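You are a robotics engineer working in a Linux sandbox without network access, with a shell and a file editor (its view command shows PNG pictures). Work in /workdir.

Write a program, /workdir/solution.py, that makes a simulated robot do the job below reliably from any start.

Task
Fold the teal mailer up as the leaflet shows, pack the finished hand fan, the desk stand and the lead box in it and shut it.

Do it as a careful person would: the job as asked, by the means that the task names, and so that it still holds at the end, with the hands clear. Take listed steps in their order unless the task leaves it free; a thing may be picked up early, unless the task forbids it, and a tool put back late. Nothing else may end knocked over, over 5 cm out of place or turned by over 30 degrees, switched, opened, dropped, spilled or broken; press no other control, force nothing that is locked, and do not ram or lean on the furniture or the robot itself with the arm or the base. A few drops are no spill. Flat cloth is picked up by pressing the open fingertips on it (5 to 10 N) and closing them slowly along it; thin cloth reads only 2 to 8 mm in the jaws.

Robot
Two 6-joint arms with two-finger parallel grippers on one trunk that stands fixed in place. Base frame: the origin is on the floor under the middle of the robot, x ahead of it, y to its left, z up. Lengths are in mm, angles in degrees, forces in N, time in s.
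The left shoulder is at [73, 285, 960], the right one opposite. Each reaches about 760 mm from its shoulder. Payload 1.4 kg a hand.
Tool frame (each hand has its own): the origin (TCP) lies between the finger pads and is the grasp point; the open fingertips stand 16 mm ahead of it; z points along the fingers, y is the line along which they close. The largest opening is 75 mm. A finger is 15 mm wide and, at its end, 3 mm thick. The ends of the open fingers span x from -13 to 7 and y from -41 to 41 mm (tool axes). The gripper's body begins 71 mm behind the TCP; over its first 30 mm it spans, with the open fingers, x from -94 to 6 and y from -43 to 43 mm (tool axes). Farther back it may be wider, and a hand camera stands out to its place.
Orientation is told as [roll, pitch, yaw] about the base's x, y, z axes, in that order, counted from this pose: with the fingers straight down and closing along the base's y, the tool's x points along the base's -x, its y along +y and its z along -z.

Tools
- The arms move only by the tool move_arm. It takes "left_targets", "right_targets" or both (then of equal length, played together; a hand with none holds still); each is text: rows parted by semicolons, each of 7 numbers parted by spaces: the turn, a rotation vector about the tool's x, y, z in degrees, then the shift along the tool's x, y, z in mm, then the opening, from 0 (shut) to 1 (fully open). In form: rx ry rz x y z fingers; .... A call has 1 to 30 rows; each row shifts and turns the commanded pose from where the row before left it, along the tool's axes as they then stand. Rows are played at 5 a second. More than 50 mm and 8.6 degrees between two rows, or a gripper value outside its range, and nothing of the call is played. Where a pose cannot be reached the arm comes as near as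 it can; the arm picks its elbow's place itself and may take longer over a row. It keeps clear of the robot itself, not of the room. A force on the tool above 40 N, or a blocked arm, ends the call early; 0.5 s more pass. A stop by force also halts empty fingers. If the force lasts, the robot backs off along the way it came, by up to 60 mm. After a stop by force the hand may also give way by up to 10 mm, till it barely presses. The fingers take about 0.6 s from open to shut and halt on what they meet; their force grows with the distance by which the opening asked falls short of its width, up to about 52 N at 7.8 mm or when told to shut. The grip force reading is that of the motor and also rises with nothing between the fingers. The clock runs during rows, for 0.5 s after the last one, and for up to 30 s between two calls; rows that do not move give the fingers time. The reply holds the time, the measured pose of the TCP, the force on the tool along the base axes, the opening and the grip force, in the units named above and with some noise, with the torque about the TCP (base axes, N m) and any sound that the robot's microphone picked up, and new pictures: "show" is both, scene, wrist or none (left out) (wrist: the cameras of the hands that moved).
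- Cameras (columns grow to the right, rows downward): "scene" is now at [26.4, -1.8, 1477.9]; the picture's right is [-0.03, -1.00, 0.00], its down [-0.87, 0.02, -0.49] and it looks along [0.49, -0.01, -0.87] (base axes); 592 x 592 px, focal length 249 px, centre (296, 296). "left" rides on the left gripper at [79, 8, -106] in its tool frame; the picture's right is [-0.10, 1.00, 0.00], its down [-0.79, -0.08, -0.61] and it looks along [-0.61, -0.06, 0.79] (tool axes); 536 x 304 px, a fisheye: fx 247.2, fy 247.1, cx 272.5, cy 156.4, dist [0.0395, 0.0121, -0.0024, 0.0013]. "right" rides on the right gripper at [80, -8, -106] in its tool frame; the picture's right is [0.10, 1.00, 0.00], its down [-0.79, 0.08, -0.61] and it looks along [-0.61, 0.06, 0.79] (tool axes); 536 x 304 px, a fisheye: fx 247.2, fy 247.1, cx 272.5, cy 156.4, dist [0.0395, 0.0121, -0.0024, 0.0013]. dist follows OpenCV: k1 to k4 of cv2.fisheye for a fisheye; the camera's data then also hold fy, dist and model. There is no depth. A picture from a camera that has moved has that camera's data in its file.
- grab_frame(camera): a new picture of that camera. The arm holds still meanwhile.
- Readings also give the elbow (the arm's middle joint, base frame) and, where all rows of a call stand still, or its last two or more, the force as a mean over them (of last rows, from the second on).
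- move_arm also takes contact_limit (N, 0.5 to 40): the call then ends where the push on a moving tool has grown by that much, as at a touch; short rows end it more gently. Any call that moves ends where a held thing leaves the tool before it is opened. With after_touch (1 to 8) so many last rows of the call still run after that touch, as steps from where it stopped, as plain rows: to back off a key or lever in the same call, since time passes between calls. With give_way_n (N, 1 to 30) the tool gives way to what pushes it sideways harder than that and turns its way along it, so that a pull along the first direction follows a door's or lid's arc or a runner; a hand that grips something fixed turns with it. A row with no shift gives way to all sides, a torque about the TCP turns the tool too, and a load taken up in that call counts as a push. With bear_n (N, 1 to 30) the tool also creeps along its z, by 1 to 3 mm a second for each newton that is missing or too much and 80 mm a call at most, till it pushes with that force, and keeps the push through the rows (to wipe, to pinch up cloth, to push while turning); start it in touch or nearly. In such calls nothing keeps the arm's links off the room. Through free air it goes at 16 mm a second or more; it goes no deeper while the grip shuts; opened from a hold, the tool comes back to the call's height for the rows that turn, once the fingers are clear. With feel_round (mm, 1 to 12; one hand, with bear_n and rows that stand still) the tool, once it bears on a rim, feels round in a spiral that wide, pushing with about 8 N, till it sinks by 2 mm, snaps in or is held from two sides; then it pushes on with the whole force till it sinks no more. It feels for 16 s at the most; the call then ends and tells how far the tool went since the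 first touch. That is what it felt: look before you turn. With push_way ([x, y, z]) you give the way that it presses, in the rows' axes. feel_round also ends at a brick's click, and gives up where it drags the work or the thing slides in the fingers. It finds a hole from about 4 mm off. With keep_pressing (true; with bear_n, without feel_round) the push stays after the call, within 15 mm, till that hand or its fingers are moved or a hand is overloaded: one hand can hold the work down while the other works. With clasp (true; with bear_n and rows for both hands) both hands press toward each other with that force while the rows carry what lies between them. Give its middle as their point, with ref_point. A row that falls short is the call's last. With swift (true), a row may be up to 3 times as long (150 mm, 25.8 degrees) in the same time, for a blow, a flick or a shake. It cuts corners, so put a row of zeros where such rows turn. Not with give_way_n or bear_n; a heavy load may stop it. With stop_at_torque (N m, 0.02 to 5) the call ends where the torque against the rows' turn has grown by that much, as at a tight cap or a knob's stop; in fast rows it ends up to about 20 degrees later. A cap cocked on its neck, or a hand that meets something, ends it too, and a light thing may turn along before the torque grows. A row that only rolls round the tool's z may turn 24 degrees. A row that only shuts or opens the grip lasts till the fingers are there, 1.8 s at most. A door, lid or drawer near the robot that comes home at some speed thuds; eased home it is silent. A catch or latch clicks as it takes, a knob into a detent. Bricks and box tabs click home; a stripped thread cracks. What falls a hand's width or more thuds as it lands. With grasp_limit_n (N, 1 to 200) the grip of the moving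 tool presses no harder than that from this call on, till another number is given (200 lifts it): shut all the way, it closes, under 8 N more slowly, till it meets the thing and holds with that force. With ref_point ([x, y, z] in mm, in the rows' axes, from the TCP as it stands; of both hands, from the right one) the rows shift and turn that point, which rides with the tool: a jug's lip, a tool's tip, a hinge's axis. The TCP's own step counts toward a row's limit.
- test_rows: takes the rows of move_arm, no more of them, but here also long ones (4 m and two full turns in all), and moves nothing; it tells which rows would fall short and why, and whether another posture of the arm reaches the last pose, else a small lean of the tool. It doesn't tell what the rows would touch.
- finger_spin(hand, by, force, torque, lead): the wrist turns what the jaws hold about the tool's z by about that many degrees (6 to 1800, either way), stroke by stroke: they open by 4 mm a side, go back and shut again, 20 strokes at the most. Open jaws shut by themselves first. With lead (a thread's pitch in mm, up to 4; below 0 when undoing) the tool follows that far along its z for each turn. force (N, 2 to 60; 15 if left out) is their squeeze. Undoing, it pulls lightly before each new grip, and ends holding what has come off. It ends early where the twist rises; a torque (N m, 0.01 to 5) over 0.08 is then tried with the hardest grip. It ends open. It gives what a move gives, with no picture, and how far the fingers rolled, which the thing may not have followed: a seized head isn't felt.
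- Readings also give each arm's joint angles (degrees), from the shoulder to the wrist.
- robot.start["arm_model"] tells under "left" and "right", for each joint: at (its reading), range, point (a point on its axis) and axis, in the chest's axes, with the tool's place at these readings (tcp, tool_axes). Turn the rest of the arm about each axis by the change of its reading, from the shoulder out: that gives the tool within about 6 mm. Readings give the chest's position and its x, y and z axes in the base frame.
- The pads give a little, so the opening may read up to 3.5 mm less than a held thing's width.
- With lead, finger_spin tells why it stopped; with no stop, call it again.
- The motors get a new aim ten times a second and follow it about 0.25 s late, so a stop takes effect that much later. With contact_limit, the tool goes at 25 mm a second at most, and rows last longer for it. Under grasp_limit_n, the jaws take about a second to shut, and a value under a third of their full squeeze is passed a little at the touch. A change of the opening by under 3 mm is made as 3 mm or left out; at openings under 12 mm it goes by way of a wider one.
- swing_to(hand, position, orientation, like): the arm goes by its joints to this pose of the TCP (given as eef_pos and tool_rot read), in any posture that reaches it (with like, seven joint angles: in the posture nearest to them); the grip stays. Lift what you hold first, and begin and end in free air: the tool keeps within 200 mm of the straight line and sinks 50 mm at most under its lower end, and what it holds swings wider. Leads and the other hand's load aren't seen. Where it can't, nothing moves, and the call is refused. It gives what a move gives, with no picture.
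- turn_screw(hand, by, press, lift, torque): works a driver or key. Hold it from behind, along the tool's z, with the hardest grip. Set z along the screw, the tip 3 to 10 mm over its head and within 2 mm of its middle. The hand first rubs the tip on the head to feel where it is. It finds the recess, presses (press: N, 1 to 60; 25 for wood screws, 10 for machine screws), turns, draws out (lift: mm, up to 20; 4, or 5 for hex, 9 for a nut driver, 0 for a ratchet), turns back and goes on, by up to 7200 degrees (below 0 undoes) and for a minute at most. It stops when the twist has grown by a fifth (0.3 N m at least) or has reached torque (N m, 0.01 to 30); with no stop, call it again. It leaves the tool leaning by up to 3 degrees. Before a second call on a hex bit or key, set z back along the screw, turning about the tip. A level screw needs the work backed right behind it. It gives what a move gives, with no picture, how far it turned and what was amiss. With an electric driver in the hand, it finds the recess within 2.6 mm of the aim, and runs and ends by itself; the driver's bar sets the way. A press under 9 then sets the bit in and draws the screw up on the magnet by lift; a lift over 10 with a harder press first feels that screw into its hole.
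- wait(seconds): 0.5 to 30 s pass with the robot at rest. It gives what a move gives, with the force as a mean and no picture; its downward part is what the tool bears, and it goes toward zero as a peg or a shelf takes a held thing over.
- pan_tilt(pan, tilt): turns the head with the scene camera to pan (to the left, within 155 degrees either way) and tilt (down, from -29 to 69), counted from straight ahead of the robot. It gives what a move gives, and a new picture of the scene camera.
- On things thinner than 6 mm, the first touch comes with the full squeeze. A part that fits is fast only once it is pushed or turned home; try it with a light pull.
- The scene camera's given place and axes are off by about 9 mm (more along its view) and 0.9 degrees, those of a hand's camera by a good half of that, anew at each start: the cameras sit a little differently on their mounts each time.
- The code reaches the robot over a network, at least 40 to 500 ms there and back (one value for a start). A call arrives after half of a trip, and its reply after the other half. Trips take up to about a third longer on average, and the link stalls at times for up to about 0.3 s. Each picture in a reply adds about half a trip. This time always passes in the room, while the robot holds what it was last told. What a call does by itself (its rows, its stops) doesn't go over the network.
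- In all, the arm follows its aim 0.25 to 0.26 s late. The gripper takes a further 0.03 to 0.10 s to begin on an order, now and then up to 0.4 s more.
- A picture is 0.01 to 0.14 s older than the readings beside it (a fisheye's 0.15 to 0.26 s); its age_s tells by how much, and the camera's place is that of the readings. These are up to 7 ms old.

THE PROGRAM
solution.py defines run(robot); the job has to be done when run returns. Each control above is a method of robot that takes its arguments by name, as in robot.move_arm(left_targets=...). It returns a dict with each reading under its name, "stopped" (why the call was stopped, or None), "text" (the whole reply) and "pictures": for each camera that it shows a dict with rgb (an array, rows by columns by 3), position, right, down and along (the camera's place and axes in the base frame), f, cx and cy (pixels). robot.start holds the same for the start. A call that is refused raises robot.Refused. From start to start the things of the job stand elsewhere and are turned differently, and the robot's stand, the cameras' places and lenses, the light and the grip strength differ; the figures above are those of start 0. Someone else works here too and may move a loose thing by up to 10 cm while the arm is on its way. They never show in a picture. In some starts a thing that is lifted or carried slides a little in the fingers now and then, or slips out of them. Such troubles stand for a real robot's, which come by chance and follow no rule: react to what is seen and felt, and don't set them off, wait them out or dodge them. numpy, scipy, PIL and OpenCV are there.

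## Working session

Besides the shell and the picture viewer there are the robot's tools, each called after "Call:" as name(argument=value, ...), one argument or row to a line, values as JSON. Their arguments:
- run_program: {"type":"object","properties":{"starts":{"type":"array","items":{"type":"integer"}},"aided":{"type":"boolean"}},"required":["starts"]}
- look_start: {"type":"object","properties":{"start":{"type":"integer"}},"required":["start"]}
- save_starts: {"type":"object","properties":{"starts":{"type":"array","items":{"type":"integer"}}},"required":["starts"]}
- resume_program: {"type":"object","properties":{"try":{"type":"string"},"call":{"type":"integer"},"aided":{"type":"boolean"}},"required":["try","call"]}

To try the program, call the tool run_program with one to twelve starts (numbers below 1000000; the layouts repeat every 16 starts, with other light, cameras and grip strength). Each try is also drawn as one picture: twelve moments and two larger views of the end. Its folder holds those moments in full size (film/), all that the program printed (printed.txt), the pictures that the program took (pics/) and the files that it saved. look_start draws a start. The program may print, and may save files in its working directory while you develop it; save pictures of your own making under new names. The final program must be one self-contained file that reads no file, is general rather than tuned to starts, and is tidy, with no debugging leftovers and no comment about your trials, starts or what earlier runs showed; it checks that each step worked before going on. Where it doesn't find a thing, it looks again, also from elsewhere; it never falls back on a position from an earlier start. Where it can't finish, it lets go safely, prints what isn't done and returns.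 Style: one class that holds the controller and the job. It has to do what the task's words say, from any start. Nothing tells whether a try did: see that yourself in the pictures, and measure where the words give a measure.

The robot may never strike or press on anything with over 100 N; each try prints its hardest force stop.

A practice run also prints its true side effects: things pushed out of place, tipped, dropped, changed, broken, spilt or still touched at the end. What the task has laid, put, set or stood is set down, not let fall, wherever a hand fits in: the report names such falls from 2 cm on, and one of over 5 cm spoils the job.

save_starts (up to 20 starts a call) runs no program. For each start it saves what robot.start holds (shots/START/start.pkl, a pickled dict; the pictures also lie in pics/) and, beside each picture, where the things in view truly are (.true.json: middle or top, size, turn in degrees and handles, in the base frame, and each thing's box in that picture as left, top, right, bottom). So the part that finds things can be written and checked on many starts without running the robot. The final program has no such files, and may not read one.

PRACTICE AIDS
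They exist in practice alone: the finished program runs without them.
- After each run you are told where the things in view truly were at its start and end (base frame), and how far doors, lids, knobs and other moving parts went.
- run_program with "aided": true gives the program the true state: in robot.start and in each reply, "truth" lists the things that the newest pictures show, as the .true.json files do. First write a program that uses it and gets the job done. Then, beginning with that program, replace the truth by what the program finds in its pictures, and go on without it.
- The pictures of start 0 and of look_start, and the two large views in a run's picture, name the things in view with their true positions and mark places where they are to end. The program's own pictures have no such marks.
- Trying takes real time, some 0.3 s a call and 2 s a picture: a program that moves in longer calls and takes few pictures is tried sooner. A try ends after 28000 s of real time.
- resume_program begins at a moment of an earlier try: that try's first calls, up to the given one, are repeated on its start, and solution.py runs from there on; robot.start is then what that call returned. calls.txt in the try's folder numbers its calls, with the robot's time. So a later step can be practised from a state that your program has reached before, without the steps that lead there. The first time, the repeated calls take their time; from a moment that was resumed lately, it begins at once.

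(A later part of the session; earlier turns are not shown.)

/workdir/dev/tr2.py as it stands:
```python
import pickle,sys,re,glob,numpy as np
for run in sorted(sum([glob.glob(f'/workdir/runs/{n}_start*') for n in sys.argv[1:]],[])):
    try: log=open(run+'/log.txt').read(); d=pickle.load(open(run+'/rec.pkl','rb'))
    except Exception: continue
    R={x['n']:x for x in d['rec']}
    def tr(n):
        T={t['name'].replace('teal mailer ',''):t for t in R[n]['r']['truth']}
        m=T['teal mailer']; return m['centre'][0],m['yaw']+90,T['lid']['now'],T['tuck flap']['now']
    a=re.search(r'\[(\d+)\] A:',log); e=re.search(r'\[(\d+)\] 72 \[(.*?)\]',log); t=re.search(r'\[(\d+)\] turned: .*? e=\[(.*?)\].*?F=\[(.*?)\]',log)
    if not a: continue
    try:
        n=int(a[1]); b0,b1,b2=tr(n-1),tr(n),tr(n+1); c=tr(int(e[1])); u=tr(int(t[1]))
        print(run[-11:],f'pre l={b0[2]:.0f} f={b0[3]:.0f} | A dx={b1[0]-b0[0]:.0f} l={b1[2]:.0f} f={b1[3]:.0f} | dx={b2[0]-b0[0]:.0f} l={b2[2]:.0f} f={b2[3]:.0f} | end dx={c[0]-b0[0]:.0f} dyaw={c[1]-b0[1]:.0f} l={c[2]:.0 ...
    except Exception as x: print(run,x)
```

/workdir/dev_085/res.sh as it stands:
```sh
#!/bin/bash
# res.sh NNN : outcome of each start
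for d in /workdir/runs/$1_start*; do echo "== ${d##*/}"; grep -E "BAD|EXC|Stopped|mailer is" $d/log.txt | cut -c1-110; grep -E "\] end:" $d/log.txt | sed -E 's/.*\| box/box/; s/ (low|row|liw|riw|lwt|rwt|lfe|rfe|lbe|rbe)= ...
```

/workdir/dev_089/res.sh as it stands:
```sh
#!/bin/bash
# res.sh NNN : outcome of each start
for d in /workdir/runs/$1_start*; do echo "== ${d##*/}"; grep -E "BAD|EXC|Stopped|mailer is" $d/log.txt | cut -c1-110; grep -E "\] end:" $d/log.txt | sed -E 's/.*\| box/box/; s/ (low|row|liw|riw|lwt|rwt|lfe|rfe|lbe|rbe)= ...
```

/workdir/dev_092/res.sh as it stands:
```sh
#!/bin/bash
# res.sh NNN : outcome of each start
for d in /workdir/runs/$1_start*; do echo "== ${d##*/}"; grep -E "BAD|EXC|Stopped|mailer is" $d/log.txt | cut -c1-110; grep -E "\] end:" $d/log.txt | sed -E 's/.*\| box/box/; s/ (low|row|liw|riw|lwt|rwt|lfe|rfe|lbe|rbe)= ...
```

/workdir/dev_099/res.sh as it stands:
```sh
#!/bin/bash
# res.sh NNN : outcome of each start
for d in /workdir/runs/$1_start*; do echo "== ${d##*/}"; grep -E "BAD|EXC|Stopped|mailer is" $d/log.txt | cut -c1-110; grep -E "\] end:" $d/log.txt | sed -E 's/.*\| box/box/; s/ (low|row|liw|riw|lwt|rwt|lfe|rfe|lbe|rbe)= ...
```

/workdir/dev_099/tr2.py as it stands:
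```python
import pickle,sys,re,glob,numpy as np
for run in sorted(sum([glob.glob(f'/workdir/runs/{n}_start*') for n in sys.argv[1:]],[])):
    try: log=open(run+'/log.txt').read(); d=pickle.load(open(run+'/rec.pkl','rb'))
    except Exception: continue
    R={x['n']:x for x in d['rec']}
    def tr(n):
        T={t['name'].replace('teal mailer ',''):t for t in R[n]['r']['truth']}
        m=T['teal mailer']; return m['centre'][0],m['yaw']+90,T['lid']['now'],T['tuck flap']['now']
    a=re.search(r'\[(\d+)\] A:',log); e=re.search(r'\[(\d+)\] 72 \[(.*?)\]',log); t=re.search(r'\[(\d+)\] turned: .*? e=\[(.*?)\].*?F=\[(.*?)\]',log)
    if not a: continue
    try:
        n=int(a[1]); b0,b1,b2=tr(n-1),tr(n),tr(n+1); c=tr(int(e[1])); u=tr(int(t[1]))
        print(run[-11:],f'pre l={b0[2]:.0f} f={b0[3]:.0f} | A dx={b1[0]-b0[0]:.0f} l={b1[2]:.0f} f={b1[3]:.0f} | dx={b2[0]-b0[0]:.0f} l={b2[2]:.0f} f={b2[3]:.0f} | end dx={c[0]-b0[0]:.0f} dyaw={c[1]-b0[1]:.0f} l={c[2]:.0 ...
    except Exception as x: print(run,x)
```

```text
truly, at the start (base frame, mm): teal mailer middle [269.0, -25.0, 741.0], turned -90.0 degrees; finished hand fan middle [524.0, 239.0, 762.0], turned -140.0 degrees; teal mailer inside top [273.0, -25.0, 743.0], turned -90.0 degrees; desk stand middle [234.0, -331.0, 753.0], turned -5.0 degrees; lead box middle [334.0, -342.0, 751.0], turned 40.0 degrees; teal mailer right inner wall middle [268.0, -243.0, 741.0], turned to 0.0 degrees (shut 90.0, open 0.0); teal mailer right wall top middle [269.0, -207.0, 741.0], turned to 0.0 degrees (shut 90.0, open 0.0); teal mailer right outer wall middle [269.0, -171.0, 741.0], turned to 0.0 degrees (shut 90.0, open 0.0); teal mailer left outer wall middle [270.0, 121.0, 741.0], turned to 0.0 degrees (shut 90.0, open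 0.0); teal mailer back wall middle [366.0, -26.0, 741.0], turned to -0.0 degrees (shut 90.0, open 0.0); teal mailer front wall middle [173.0, -25.0, 741.0], turned to 0.0 degrees (shut 90.0, open 0.0); teal mailer right back ear middle [364.0, -164.0, 741.0], turned to 0.0 degrees (shut 90.0, open 0.0); teal mailer left back ear middle [365.0, 113.0, 741.0], turned to 0.0 degrees (shut 90.0, open 0.0); teal mailer left front ear middle [175.0, 114.0, 741.0], turned to -0.0 degrees (shut 90.0, open 0.0); teal mailer left wall top middle [270.0, 156.0, 741.0], turned to 0.0 degrees (shut 90.0, open 0.0); teal mailer right front ear middle [174.0, -164.0, 741.0], turned to -0.0 degrees (shut 90.0, open 0.0)
truly, at the end (base frame, mm): finished hand fan middle [388.0, -33.0, 765.0], turned -83.0 degrees; black charging lead middle [279.0, 563.0, 742.0]; folded orange t-shirt middle [360.0, -576.0, 769.0], turned -90.0 degrees; folded orange t-shirt middle [366.0, -584.0, 749.0], turned -92.0 degrees; narrow black plug middle [401.0, 539.0, 745.0], turned -90.0 degrees; wide black plug middle [402.0, 586.0, 745.0], turned -90.0 degrees; teal mailer right wall top middle [413.0, -140.0, 807.0], turned to 83.4 degrees (shut 90.0, open 0.0); teal mailer right outer wall middle [413.0, -143.0, 774.0], turned to 89.6 degrees (shut 90.0, open 0.0); teal mailer right inner wall middle [413.0, -136.0, 775.0], turned to 96.0 degrees (shut 90.0, open 0.0); pink and blue fan jig middle [549.0, 543.0, 770.0], turned -90.0 degrees; teal mailer left wall top middle [398.0, 80.0, 807.0], turned to 80.6 degrees (shut 90.0, open 0.0); teal mailer left outer wall middle [398.0, 83.0, 774.0], turned to 89.6 degrees (shut 90.0, open 0.0); teal mailer left inner wall middle [399.0, 76.0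, 776.0], turned to 98.7 degrees (shut 90.0, open 0.0); teal mailer left lid wing middle [399.0, 72.0, 780.0], turned to 89.1 degrees (shut 90.0, open 0.0); teal mailer front wall middle [341.0, -34.0, 774.0], turned to 89.2 degrees (shut 90.0, open 0.0); teal mailer tuck flap middle [344.0, -34.0, 773.0], turned to 88.7 degrees (shut 90.0, open 0.0)
truly, parts that move: teal mailer right inner wall turns from 90 (shut) to 0 (open) degrees: 0 at the start, 0 to 113.6 on the way, 96 at the end; teal mailer right wall top turns from 90 (shut) to 0 (open) degrees: 0 at the start, 0 to 92.2 on the way, 83.4 at the end; teal mailer right outer wall turns from 90 (shut) to 0 (open) degrees: 0 at the start, -0.1 to 90.5 on the way, 89.6 at the end; teal mailer left outer wall turns from 90 (shut) to 0 (open) degrees: 0 at the start, -0.1 to 90.4 on the way, 89.6 at the end; teal mailer back wall turns from 90 (shut) to 0 (open) degrees: -0 at the start, -0.1 to 92.1 on the way, 90.9 at the end; teal mailer front wall turns from 90 (shut) to 0 (open) degrees: 0 at the start, 0 to 107.8 on the way, 89.2 at the end; teal mailer right back ear turns from 90 (shut) to 0 (open) degrees: 0 at the start, -40.4 to 164.7 on the way, 89.6 at the end; teal mailer left back ear turns from 90 (shut) to 0 (open) degrees: 0 at the start, -40.4 to 149.1 on the way, 89.6 at the end

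start 55: the program ran to its end; ended at 820 s after 421 calls; force stops 0; side effects: none; picture: runs/099_start55/film.png
truly, at the start (base frame, mm): teal mailer middle [418.0, 53.0, 741.0], turned -109.0 degrees; finished hand fan middle [584.0, 278.0, 762.0], turned 148.0 degrees; teal mailer inside top [422.0, 52.0, 743.0], turned -109.0 degrees; desk stand middle [567.0, -212.0, 753.0], turned 3.0 degrees; lead box middle [363.0, -275.0, 751.0], turned 17.0 degrees; teal mailer right inner wall middle [348.0, -153.0, 741.0], turned to 0.0 degrees (shut 90.0, open 0.0); teal mailer right wall top middle [359.0, -119.0, 741.0], turned to 0.0 degrees (shut 90.0, open 0.0); teal mailer right outer wall middle [371.0, -85.0, 741.0], turned to 0.0 degrees (shut 90.0, open 0.0); teal mailer right back ear middle [463.0, -109.0, 741.0], turned to 0.0 degrees (shut 90.0, open 0.0); teal mailer right front ear middle [283.0, -47.0, 741.0], turned to -0.0 degrees (shut 90.0, open 0.0); teal mailer right lid wing middle [559.0, -129.0, 741.0], turned to 0.0 degrees (shut 90.0, open 0.0); teal mailer back wall middle [510.0, 22.0, 741.0], turned to -0.0 degrees (shut 90.0, open 0.0); teal mailer front wall middle [327.0, 84.0, 741.0], turned to 0.0 degrees (shut 90.0, open 0.0); black charging lead middle [379.0, 613.0, 742.0]; teal mailer lid middle [599.0, -9.0, 741.0], turned to -0.0 degrees (shut 90.0, open 0.0); teal mailer left front ear middle [373.0, 215.0, 741.0], turned to -0.0 degrees (shut 90.0, open 0.0)
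truly, at the end (base frame, mm): finished hand fan middle [399.0, -25.0, 765.0], turned -87.0 degrees; folded orange t-shirt middle [460.0, -524.0, 769.0], turned -89.0 degrees; folded orange t-shirt middle [466.0, -532.0, 749.0], turned -91.0 degrees; black charging lead middle [379.0, 613.0, 742.0]; narrow black plug middle [501.0, 588.0, 745.0], turned -90.0 degrees; teal mailer right wall top middle [425.0, -133.0, 807.0], turned to 81.2 degrees (shut 90.0, open 0.0); teal mailer right outer wall middle [425.0, -136.0, 774.0], turned to 89.6 degrees (shut 90.0, open 0.0); teal mailer right inner wall middle [425.0, -129.0, 776.0], turned to 98.1 degrees (shut 90.0, open 0.0); wide black plug middle [502.0, 636.0, 745.0], turned -90.0 degrees; teal mailer left wall top middle [416.0, 87.0, 807.0], turned to 80.0 degrees (shut 90.0, open 0.0); teal mailer left outer wall middle [416.0, 90.0, 774.0], turned to 89.7 degrees (shut 90.0, open 0.0); teal mailer left inner wall middle [416.0, 83.0, 776.0], turned to 99.2 degrees (shut 90.0, open 0.0); teal mailer left lid wing middle [416.0, 79.0, 780.0], turned to 89.1 degrees (shut 90.0, open 0.0)
truly, parts that move: teal mailer right inner wall turns from 90 (shut) to 0 (open) degrees: 0 at the start, 0 to 112.7 on the way, 98.1 at the end; teal mailer right wall top turns from 90 (shut) to 0 (open) degrees: 0 at the start, 0 to 93.5 on the way, 81.2 at the end; teal mailer right outer wall turns from 90 (shut) to 0 (open) degrees: 0 at the start, -0.1 to 90.6 on the way, 89.6 at the end; teal mailer right back ear turns from 90 (shut) to 0 (open) degrees: 0 at the start, -52.1 to 142 on the way, 89.6 at the end; teal mailer right front ear turns from 90 (shut) to 0 (open) degrees: -0 at the start, -0 to 172 on the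 way, 89.7 at the end; teal mailer right lid wing turns from 90 (shut) to 0 (open) degrees: 0 at the start, -14.1 to 113.1 on the way, 86 at the end; teal mailer back wall turns from 90 (shut) to 0 (open) degrees: -0 at the start, -0.1 to 91.3 on the way, 91 at the end; teal mailer front wall turns from 90 (shut) to 0 (open) degrees: 0 at the start, 0 to 108 on the way, 89.2 at the end

start 56: the program ran to its end; ended at 754 s after 435 calls; force stops 0; side effects: none; picture: runs/099_start56/film.png
truly, at the start (base frame, mm): teal mailer middle [316.0, 75.0, 741.0], turned -104.0 degrees; finished hand fan middle [578.0, 304.0, 762.0], turned -161.0 degrees; teal mailer inside top [320.0, 74.0, 743.0], turned -104.0 degrees; desk stand middle [557.0, -233.0, 753.0], turned 45.0 degrees; lead box middle [379.0, -192.0, 751.0], turned 150.0 degrees; teal mailer right back ear middle [376.0, -82.0, 741.0], turned to 0.0 degrees (shut 90.0, open 0.0); teal mailer right inner wall middle [265.0, -136.0, 741.0], turned to 0.0 degrees (shut 90.0, open 0.0); teal mailer right wall top middle [273.0, -101.0, 741.0], turned to 0.0 degrees (shut 90.0, open 0.0); teal mailer right lid wing middle [473.0, -93.0, 741.0], turned to 0.0 degrees (shut 90.0, open 0.0); teal mailer right outer wall middle [281.0, -66.0, 741.0], turned to 0.0 degrees (shut 90.0, open 0.0); teal mailer left outer wall middle [350.0, 217.0, 741.0], turned to 0.0 degrees (shut 90.0, open 0.0); teal mailer front wall middle [222.0, 98.0, 741.0], turned to 0.0 degrees (shut 90.0, open 0.0); teal mailer left front ear middle [256.0, 233.0, 741.0], turned to -0.0 degrees (shut 90.0, open 0.0); teal mailer left wall top middle [359.0, 252.0, 741.0], turned to 0.0 degrees (shut 90.0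, open 0.0); teal mailer back wall middle [410.0, 53.0, 741.0], turned to -0.0 degrees (shut 90.0, open 0.0); teal mailer left back ear middle [441.0, 188.0, 741.0], turned to 0.0 degrees (shut 90.0, open 0.0)
truly, at the end (base frame, mm): finished hand fan middle [394.0, -24.0, 765.0], turned -87.0 degrees; folded orange t-shirt middle [408.0, -480.0, 769.0], turned -88.0 degrees; folded orange t-shirt middle [414.0, -485.0, 749.0], turned -91.0 degrees; black charging lead middle [329.0, 663.0, 742.0]; narrow black plug middle [451.0, 638.0, 745.0], turned -90.0 degrees; teal mailer right wall top middle [414.0, -135.0, 807.0], turned to 81.3 degrees (shut 90.0, open 0.0); teal mailer right outer wall middle [414.0, -138.0, 774.0], turned to 89.6 degrees (shut 90.0, open 0.0); teal mailer right inner wall middle [414.0, -131.0, 776.0], turned to 98.0 degrees (shut 90.0, open 0.0); wide black plug middle [452.0, 686.0, 745.0], turned -90.0 degrees; teal mailer left wall top middle [405.0, 85.0, 807.0], turned to 81.1 degrees (shut 90.0, open 0.0); teal mailer left outer wall middle [405.0, 89.0, 774.0], turned to 89.6 degrees (shut 90.0, open 0.0); teal mailer left inner wall middle [405.0, 82.0, 776.0], turned to 98.2 degrees (shut 90.0, open 0.0); teal mailer left lid wing middle [406.0, 78.0, 780.0], turned to 89.1 degrees (shut 90.0, open 0.0)
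truly, parts that move: teal mailer right back ear turns from 90 (shut) to 0 (open) degrees: 0 at the start, -42.8 to 147.7 on the way, 89.6 at the end; teal mailer right inner wall turns from 90 (shut) to 0 (open) degrees: 0 at the start, 0 to 114 on the way, 98 at the end; teal mailer right wall top turns from 90 (shut) to 0 (open) degrees: 0 at the start, 0 to 90.7 on the way, 81.3 at the end; teal mailer right lid wing turns from 90 (shut) to 0 (open) degrees: 0 at the start, -15.6 to 119.4 on the way, 85.9 at the end; teal mailer right outer wall turns from 90 (shut) to 0 (open) degrees: 0 at the start, 0 to 90.4 on the way, 89.6 at the end; teal mailer left outer wall turns from 90 (shut) to 0 (open) degrees: 0 at the start, -1.6 to 89.6 on the way, 89.6 at the end; teal mailer front wall turns from 90 (shut) to 0 (open) degrees: 0 at the start, 0 to 108.4 on the way, 89.2 at the end; teal mailer left front ear turns from 90 (shut) to 0 (open) degrees: -0 at the start, -0 to 89.6 on the way, 89.6 at the end

start 57: the program ran to its end; ended at 883 s after 506 calls; force stops 0; side effects: none; picture: runs/099_start57/film.png
truly, at the start (base frame, mm): teal mailer middle [369.0, 54.0, 741.0], turned -67.0 degrees; finished hand fan middle [542.0, 347.0, 762.0], turned 111.0 degrees; teal mailer inside top [373.0, 56.0, 743.0], turned -67.0 degrees; desk stand middle [287.0, -256.0, 753.0], turned 124.0 degrees; lead box middle [595.0, -168.0, 751.0], turned 179.0 degrees; teal mailer right front ear middle [337.0, -111.0, 741.0], turned to -0.0 degrees (shut 90.0, open 0.0); teal mailer right outer wall middle [427.0, -80.0, 741.0], turned to 0.0 degrees (shut 90.0, open 0.0); teal mailer right wall top middle [442.0, -113.0, 741.0],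 turned to 0.0 degrees (shut 90.0, open 0.0); teal mailer right inner wall middle [456.0, -145.0, 741.0], turned to 0.0 degrees (shut 90.0, open 0.0); teal mailer front wall middle [281.0, 16.0, 741.0], turned to 0.0 degrees (shut 90.0, open 0.0); teal mailer left front ear middle [227.0, 143.0, 741.0], turned to -0.0 degrees (shut 90.0, open 0.0); teal mailer left outer wall middle [311.0, 188.0, 741.0], turned to 0.0 degrees (shut 90.0, open 0.0); teal mailer left wall top middle [297.0, 221.0, 741.0], turned to 0.0 degrees (shut 90.0, open 0.0); teal mailer right back ear middle [512.0, -35.0, 741.0], turned to 0.0 degrees (shut 90.0, open 0.0); teal mailer left inner wall middle [283.0, 253.0, 741.0], turned to 0.0 degrees (shut 90.0, open 0.0); teal mailer left back ear middle [401.0, 219.0, 741.0], turned to 0.0 degrees (shut 90.0, open 0.0)
truly, at the end (base frame, mm): finished hand fan middle [337.0, -9.0, 765.0], turned -91.0 degrees; folded orange t-shirt middle [407.0, -485.0, 769.0], turned -90.0 degrees; folded orange t-shirt middle [415.0, -486.0, 749.0], turned -92.0 degrees; black charging lead middle [329.0, 663.0, 742.0]; teal mailer right wall top middle [352.0, -120.0, 807.0], turned to 81.0 degrees (shut 90.0, open 0.0); narrow black plug middle [451.0, 638.0, 745.0], turned -90.0 degrees; teal mailer right outer wall middle [352.0, -123.0, 774.0], turned to 89.6 degrees (shut 90.0, open 0.0); teal mailer right inner wall middle [352.0, -116.0, 776.0], turned to 98.2 degrees (shut 90.0, open 0.0); teal mailer left wall top middle [357.0, 100.0, 807.0], turned to 80.1 degrees (shut 90.0, open 0.0); teal mailer left outer wall middle [357.0, 104.0, 774.0], turned to 89.7 degrees (shut 90.0, open 0.0); teal mailer left inner wall middle [356.0, 97.0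, 776.0], turned to 99.2 degrees (shut 90.0, open 0.0); teal mailer left lid wing middle [356.0, 92.0, 780.0], turned to 89.1 degrees (shut 90.0, open 0.0); wide black plug middle [452.0, 686.0, 745.0], turned -90.0 degrees
truly, parts that move: teal mailer right front ear turns from 90 (shut) to 0 (open) degrees: -0 at the start, -0 to 172 on the way, 89.6 at the end; teal mailer right outer wall turns from 90 (shut) to 0 (open) degrees: 0 at the start, 0 to 90.6 on the way, 89.6 at the end; teal mailer right wall top turns from 90 (shut) to 0 (open) degrees: 0 at the start, 0 to 91.5 on the way, 81 at the end; teal mailer right inner wall turns from 90 (shut) to 0 (open) degrees: 0 at the start, 0 to 114.6 on the way, 98.2 at the end; teal mailer front wall turns from 90 (shut) to 0 (open) degrees: 0 at the start, 0 to 108.2 on the way, 89.2 at the end; teal mailer left front ear turns from 90 (shut) to 0 (open) degrees: -0 at the start, -0 to 3.2 on the way, 1.2 at the end; teal mailer left outer wall turns from 90 (shut) to 0 (open) degrees: 0 at the start, -0.5 to 90.4 on the way, 89.7 at the end; teal mailer left wall top turns from 90 (shut) to 0 (open) degrees: 0 at the start, 0 to 92.1 on the way, 80.1 at the end

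start 58: the program ran to its end; ended at 880 s after 453 calls; force stops 0; side effects: none; picture: runs/099_start58/film.png
truly, at the start (base frame, mm): teal mailer middle [395.0, 107.0, 741.0], turned -100.0 degrees; finished hand fan middle [456.0, 464.0, 762.0], turned -155.0 degrees; teal mailer inside top [399.0, 107.0, 743.0], turned -100.0 degrees; desk stand middle [418.0, -201.0, 753.0], turned -65.0 degrees; lead box middle [625.0, -131.0, 751.0], turned 55.0 degrees; teal mailer right front ear middle [277.0, -13.0, 741.0], turned to -0.0 degrees (shut 90.0, open 0.0); teal mailer right wall top middle [364.0, -72.0, 741.0], turned to 0.0 degrees (shut 90.0, open 0.0); teal mailer right outer wall middle [370.0, -37.0, 741.0], turned to 0.0 degrees (shut 90.0, open 0.0); teal mailer right inner wall middle [358.0, -107.0, 741.0], turned to 0.0 degrees (shut 90.0, open 0.0); teal mailer front wall middle [300.0, 123.0, 741.0], turned to 0.0 degrees (shut 90.0, open 0.0); teal mailer right back ear middle [465.0, -45.0, 741.0], turned to 0.0 degrees (shut 90.0, open 0.0); teal mailer left front ear middle [324.0, 260.0, 741.0], turned to -0.0 degrees (shut 90.0, open 0.0); teal mailer left outer wall middle [419.0, 251.0, 741.0], turned to 0.0 degrees (shut 90.0, open 0.0); teal mailer left wall top middle [425.0, 286.0, 741.0], turned to 0.0 degrees (shut 90.0, open 0.0); teal mailer back wall middle [490.0, 91.0, 741.0], turned to -0.0 degrees (shut 90.0, open 0.0); teal mailer left inner wall middle [431.0, 321.0, 741.0], turned to 0.0 degrees (shut 90.0, open 0.0)
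truly, at the end (base frame, mm): finished hand fan middle [385.0, -10.0, 765.0], turned -93.0 degrees; folded orange t-shirt middle [459.0, -428.0, 769.0], turned -89.0 degrees; folded orange t-shirt middle [466.0, -433.0, 749.0], turned -91.0 degrees; teal mailer right wall top middle [405.0, -119.0, 807.0], turned to 81.7 degrees (shut 90.0, open 0.0); black charging lead middle [379.0, 713.0, 742.0]; teal mailer right outer wall middle [405.0, -123.0, 774.0], turned to 89.6 degrees (shut 90.0, open 0.0); teal mailer right inner wall middle [405.0, -115.0, 775.0], turned to 97.6 degrees (shut 90.0, open 0.0); teal mailer right lid wing middle [405.0, -111.0, 780.0], turned to 89.1 degrees (shut 90.0, open 0.0); teal mailer left wall top middle [410.0, 101.0, 807.0], turned to 80.4 degrees (shut 90.0, open 0.0); teal mailer left outer wall middle [410.0, 104.0, 774.0], turned to 89.7 degrees (shut 90.0, open 0.0); teal mailer left inner wall middle [410.0, 97.0, 776.0], turned to 98.9 degrees (shut 90.0, open 0.0); teal mailer left lid wing middle [410.0, 93.0, 780.0], turned to 89.1 degrees (shut 90.0, open 0.0); narrow black plug middle [501.0, 688.0, 745.0], turned -90.0 degrees
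truly, parts that move: teal mailer right front ear turns from 90 (shut) to 0 (open) degrees: -0 at the start, -0 to 164.7 on the way, 94.7 at the end; teal mailer right wall top turns from 90 (shut) to 0 (open) degrees: 0 at the start, 0 to 89.5 on the way, 81.7 at the end; teal mailer right outer wall turns from 90 (shut) to 0 (open) degrees: 0 at the start, 0 to 90.7 on the way, 89.6 at the end; teal mailer right inner wall turns from 90 (shut) to 0 (open) degrees: 0 at the start, -0.1 to 114.6 on the way, 97.6 at the end; teal mailer front wall turns from 90 (shut) to 0 (open) degrees: 0 at the start, 0 to 107.5 on the way, 89.2 at the end; teal mailer right back ear turns from 90 (shut) to 0 (open) degrees: 0 at the start, -71.6 to 156.2 on the way, 89.6 at the end; teal mailer left front ear turns from 90 (shut) to 0 (open) degrees: -0 at the start, -0 to 152.3 on the way, 89.6 at the end; teal mailer left outer wall turns from 90 (shut) to 0 (open) degrees: 0 at the start, -0.6 to 90.4 on the way, 89.7 at the end

start 59: the program ran to its end; ended at 761 s after 430 calls; force stops 0; side effects: none; picture: runs/099_start59/film.png
truly, at the start (base frame, mm): teal mailer middle [356.0, -35.0, 741.0], turned -70.0 degrees; finished hand fan middle [655.0, 382.0, 762.0], turned 68.0 degrees; teal mailer inside top [360.0, -34.0, 743.0], turned -70.0 degrees; desk stand middle [266.0, -300.0, 753.0], turned -37.0 degrees; lead box middle [560.0, -206.0, 751.0], turned 32.0 degrees; teal mailer right front ear middle [315.0, -199.0, 741.0], turned to -0.0 degrees (shut 90.0, open 0.0); teal mailer right outer wall middle [407.0, -172.0, 741.0], turned to 0.0 degrees (shut 90.0, open 0.0); teal mailer right wall top middle [420.0, -206.0,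 741.0], turned to 0.0 degrees (shut 90.0, open 0.0); teal mailer right inner wall middle [432.0, -239.0, 741.0], turned to 0.0 degrees (shut 90.0, open 0.0); teal mailer front wall middle [266.0, -69.0, 741.0], turned to 0.0 degrees (shut 90.0, open 0.0); teal mailer left wall top middle [292.0, 135.0, 741.0], turned to 0.0 degrees (shut 90.0, open 0.0); teal mailer left outer wall middle [305.0, 101.0, 741.0], turned to 0.0 degrees (shut 90.0, open 0.0); teal mailer right back ear middle [494.0, -132.0, 741.0], turned to 0.0 degrees (shut 90.0, open 0.0); teal mailer left inner wall middle [280.0, 168.0, 741.0], turned to 0.0 degrees (shut 90.0, open 0.0); teal mailer left back ear middle [397.0, 128.0, 741.0], turned to 0.0 degrees (shut 90.0, open 0.0); teal mailer left front ear middle [218.0, 61.0, 741.0], turned to -0.0 degrees (shut 90.0, open 0.0)
truly, at the end (base frame, mm): finished hand fan middle [395.0, -11.0, 765.0], turned -91.0 degrees; folded orange t-shirt middle [410.0, -524.0, 769.0], turned -89.0 degrees; folded orange t-shirt middle [416.0, -532.0, 749.0], turned -91.0 degrees; black charging lead middle [329.0, 613.0, 742.0]; narrow black plug middle [451.0, 588.0, 745.0], turned -90.0 degrees; wide black plug middle [452.0, 636.0, 745.0], turned -90.0 degrees; teal mailer right wall top middle [410.0, -124.0, 807.0], turned to 79.2 degrees (shut 90.0, open 0.0); teal mailer right outer wall middle [410.0, -128.0, 774.0], turned to 89.7 degrees (shut 90.0, open 0.0); teal mailer right inner wall middle [410.0, -121.0, 776.0], turned to 100.1 degrees (shut 90.0, open 0.0); teal mailer left wall top middle [413.0, 96.0, 807.0], turned to 83.9 degrees (shut 90.0, open 0.0); teal mailer left outer wall middle [413.0, 99.0, 774.0], turned to 89.6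 degrees (shut 90.0, open 0.0); teal mailer left inner wall middle [413.0, 92.0, 775.0], turned to 95.4 degrees (shut 90.0, open 0.0); teal mailer left lid wing middle [413.0, 88.0, 780.0], turned to 89.1 degrees (shut 90.0, open 0.0); pink and blue fan jig middle [599.0, 593.0, 770.0], turned -90.0 degrees
truly, parts that move: teal mailer right front ear turns from 90 (shut) to 0 (open) degrees: -0 at the start, -0 to 172 on the way, 89.6 at the end; teal mailer right outer wall turns from 90 (shut) to 0 (open) degrees: 0 at the start, 0 to 90.5 on the way, 89.7 at the end; teal mailer right wall top turns from 90 (shut) to 0 (open) degrees: 0 at the start, 0 to 89.2 on the way, 79.2 at the end; teal mailer right inner wall turns from 90 (shut) to 0 (open) degrees: 0 at the start, 0 to 114.8 on the way, 100.1 at the end; teal mailer front wall turns from 90 (shut) to 0 (open) degrees: 0 at the start, 0 to 108.5 on the way, 89.3 at the end; teal mailer left wall top turns from 90 (shut) to 0 (open) degrees: 0 at the start, 0 to 91.6 on the way, 83.9 at the end; teal mailer left outer wall turns from 90 (shut) to 0 (open) degrees: 0 at the start, -0.5 to 90.4 on the way, 89.6 at the end; teal mailer right back ear turns from 90 (shut) to 0 (open) degrees: 0 at the start, -34.1 to 150.2 on the way, 89.6 at the end
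```

```bash
cd /workdir; bash dev/res.sh 099; python3 dev/tr2.py 099; grep -h -A3 "pushed:" runs/099*/log.txt | grep -v locate | sed 's/| box.*//' | cut -c1-150
```

```text
== 099_start44
The mailer is folded, packed and shut.
box 418 -30 741 4 0 lwing=89  tabl=105.9,0.7 tabr=105.9,0.7
== 099_start49
The mailer is folded, packed and shut.
box 415 -25 741 6 0 lwing=89  tabl=105.8,0.5 tabr=105.9,0.3
== 099_start50
The mailer is folded, packed and shut.
box 415 -27 741 2 0 lwing=89 rwing=89  tabl=105.8,0.5 tabr=105.9,0.7
== 099_start51
The mailer is folded, packed and shut.
box 417 -28 741 4 0 lwing=89  tabl=105.9,0.6 tabr=105.9,0.6
== 099_start52
The mailer is folded, packed and shut.
box 426 -16 741 2 0 lwing=89 rwing=89  tabl=105.8,0.7 tabr=105.9,-0.1
== 099_start53
The mailer is folded, packed and shut.
box 418 -17 741 2 0 lwing=89  tabl=105.9,0.7 tabr=105.9,0.7
== 099_start54
The mailer is folded, packed and shut.
box 410 -31 741 4 0 fw=89 lwing=89 rwing=89  tabl=105.9,0.7 tabr=105.9,0.3
== 099_start55
The mailer is folded, packed and shut.
box 421 -24 741 5 0 lwing=89  tabl=105.8,0.7 tabr=105.9,0.6
== 099_start56
The mailer is folded, packed and shut.
box 416 -23 741 3 0 lwing=89  tabl=105.9,0.6 tabr=105.9,0.6
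== 099_start57
The mailer is folded, packed and shut.
box 368 -12 741 1 0 lwing=89  tabl=105.9,0.7 tabr=105.7,0.6
== 099_start58
The mailer is folded, packed and shut.
box 416 -16 741 1 0 lwing=89 rwing=89  tabl=105.9,0.7 tabr=105.8,0.5
== 099_start59
The mailer is folded, packed and shut.
box 416 -14 741 0 0 lwing=89 rwing=89  tabl=105.8,0.3 tabr=105.9,0.8
099_start44 pre l=32 f=66 | A dx=0 l=42 f=66 | dx=2 l=57 f=98 | end dx=-3 dyaw=-3 l=70 f=132 found 113.  71. | turned l=76 f=100 e= 7.8  1.6 -2.5 F=-0.6  2.   4.1
099_start49 pre l=30 f=65 | A dx=0 l=42 f=65 | dx=1 l=53 f=103 | end dx=2 dyaw=-1 l=70 f=124 found 107.  69. | turned l=75 f=101 e= 7.7 -1.   0.9 F=-0.4  1.7  3.3
099_start50 pre l=31 f=67 | A dx=0 l=41 f=68 | dx=0 l=52 f=113 | end dx=2 dyaw=-1 l=69 f=124 found 110.  70. | turned l=76 f=100 e=10.4  0.4 -0.9 F=0.2 1.8 2.9
099_start51 pre l=31 f=65 | A dx=0 l=42 f=66 | dx=-1 l=55 f=103 | end dx=-13 dyaw=1 l=66 f=132 found 110.  71. | turned l=68 f=107 e=10.7 -0.8  4.  F=-0.1  1.5  6.5
099_start52 pre l=33 f=67 | A dx=0 l=42 f=68 | dx=0 l=54 f=116 | end dx=4 dyaw=-3 l=70 f=128 found 110.  71. | turned l=78 f=99 e= 9.7  0.8 -1.7 F=-1.   2.6  3.6
099_start53 pre l=30 f=67 | A dx=0 l=41 f=68 | dx=0 l=51 f=114 | end dx=0 dyaw=-2 l=68 f=125 found 108.  69. | turned l=76 f=101 e=11.2  0.4  0.3 F=-0.1  2.4  4.4
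099_start54 pre l=31 f=66 | A dx=0 l=42 f=66 | dx=0 l=53 f=109 | end dx=1 dyaw=-1 l=70 f=123 found 108.  69. | turned l=78 f=99 e= 9.9 -1.9 -2.7 F=-0.   2.4  3. 
099_start55 pre l=31 f=67 | A dx=0 l=40 f=68 | dx=1 l=51 f=110 | end dx=4 dyaw=-2 l=68 f=124 found 104.  68. | turned l=76 f=100 e=10.  -1.2  1.1 F=-1.3  1.7  3.6
099_start56 pre l=30 f=67 | A dx=0 l=42 f=68 | dx=-1 l=51 f=113 | end dx=-5 dyaw=-1 l=70 f=129 found 109.  71. | turned l=78 f=99 e= 9.2 -0.7 -2.3 F=-0.6  1.5  3.5
099_start57 pre l=31 f=66 | A dx=0 l=41 f=66 | dx=-2 l=52 f=109 | end dx=-29 dyaw=2 l=60 f=139 found 112.  70. | turned l=53 f=125 e=17.1 -1.2 10.5 F=-0.1  2.3  5.9
099_start58 pre l=30 f=65 | A dx=0 l=43 f=67 | dx=0 l=53 f=112 | end dx=-8 dyaw=-3 l=67 f=132 found 111.  70. | turned l=70 f=103 e=11.8 -1.8  3.5 F=-1.2  1.5  5.1
099_start59 pre l=31 f=66 | A dx=0 l=41 f=68 | dx=-1 l=51 f=114 | end dx=-4 dyaw=-1 l=69 f=128 found 113.  70. | turned l=75 f=101 e= 9.5 -1.  -0.5 F=-0.4  1.   3.3
[331] pushed: r [24.2 52.8 15.4] e=[ 1.2 -1.9  1.4] r=0.5 F=[-1.8 -3.3  1.3] o=0.9
  spot[333] desk stand scene [441.6  15.3  86.9] d= [4.  0.9] -2.1 q 0.87 0.1
   items {' fan': (313, 342, 22, 39, 0), 'tand': (43, 55, 16, -90, 0), ' box': (43, -42, 14, -89, 0)}
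--
[334] pushed: r [23.6 45.2 13.6] e=[ 0.6 -5.1 -0.4] r=1.3 F=[-1.5 -2.9  0.8] o=0.0
  spot[336] desk stand scene [422.2 100.5 -93. ] d= [4.2 0.9] 0.0 q 0.9 0.11
   items {' fan': (138, 356, 22, 105, 0), 'tand': (39, 49, 16, -91, 0), ' box': (40, -40, 14, -90, 0)}
--
[314] pushed: r [23.7 48.8 14.8] e=[ 0.7 -1.9  0.8] r=0.6 F=[-3.4 -2.7  1. ] o=0.6
  spot[316] desk stand scene [435.4  97.4  91.3] d= [3.6 1.3] 0.3 q 0.86 0.07
   items {' fan': (144, 358, 22, 101, 0), 'tand': (43, 50, 16, 90, 0), ' box': (42, -42, 14, 92, 0)}
--
[375] pushed: r [22.9 59.3 19. ] e=[-0.1  1.4  5. ] r=0.4 F=[-2.6 -3.   2.7] o=0.0
  spot[377] desk stand scene [429.3 105.   85.8] d= [3.3 2. ] -0.2 q 0.87 0.1
   items {' fan': (140, 355, 22, 105, 0), 'tand': (38, 57, 16, 86, 0), ' box': (39, -44, 14, -90, 0)}
```

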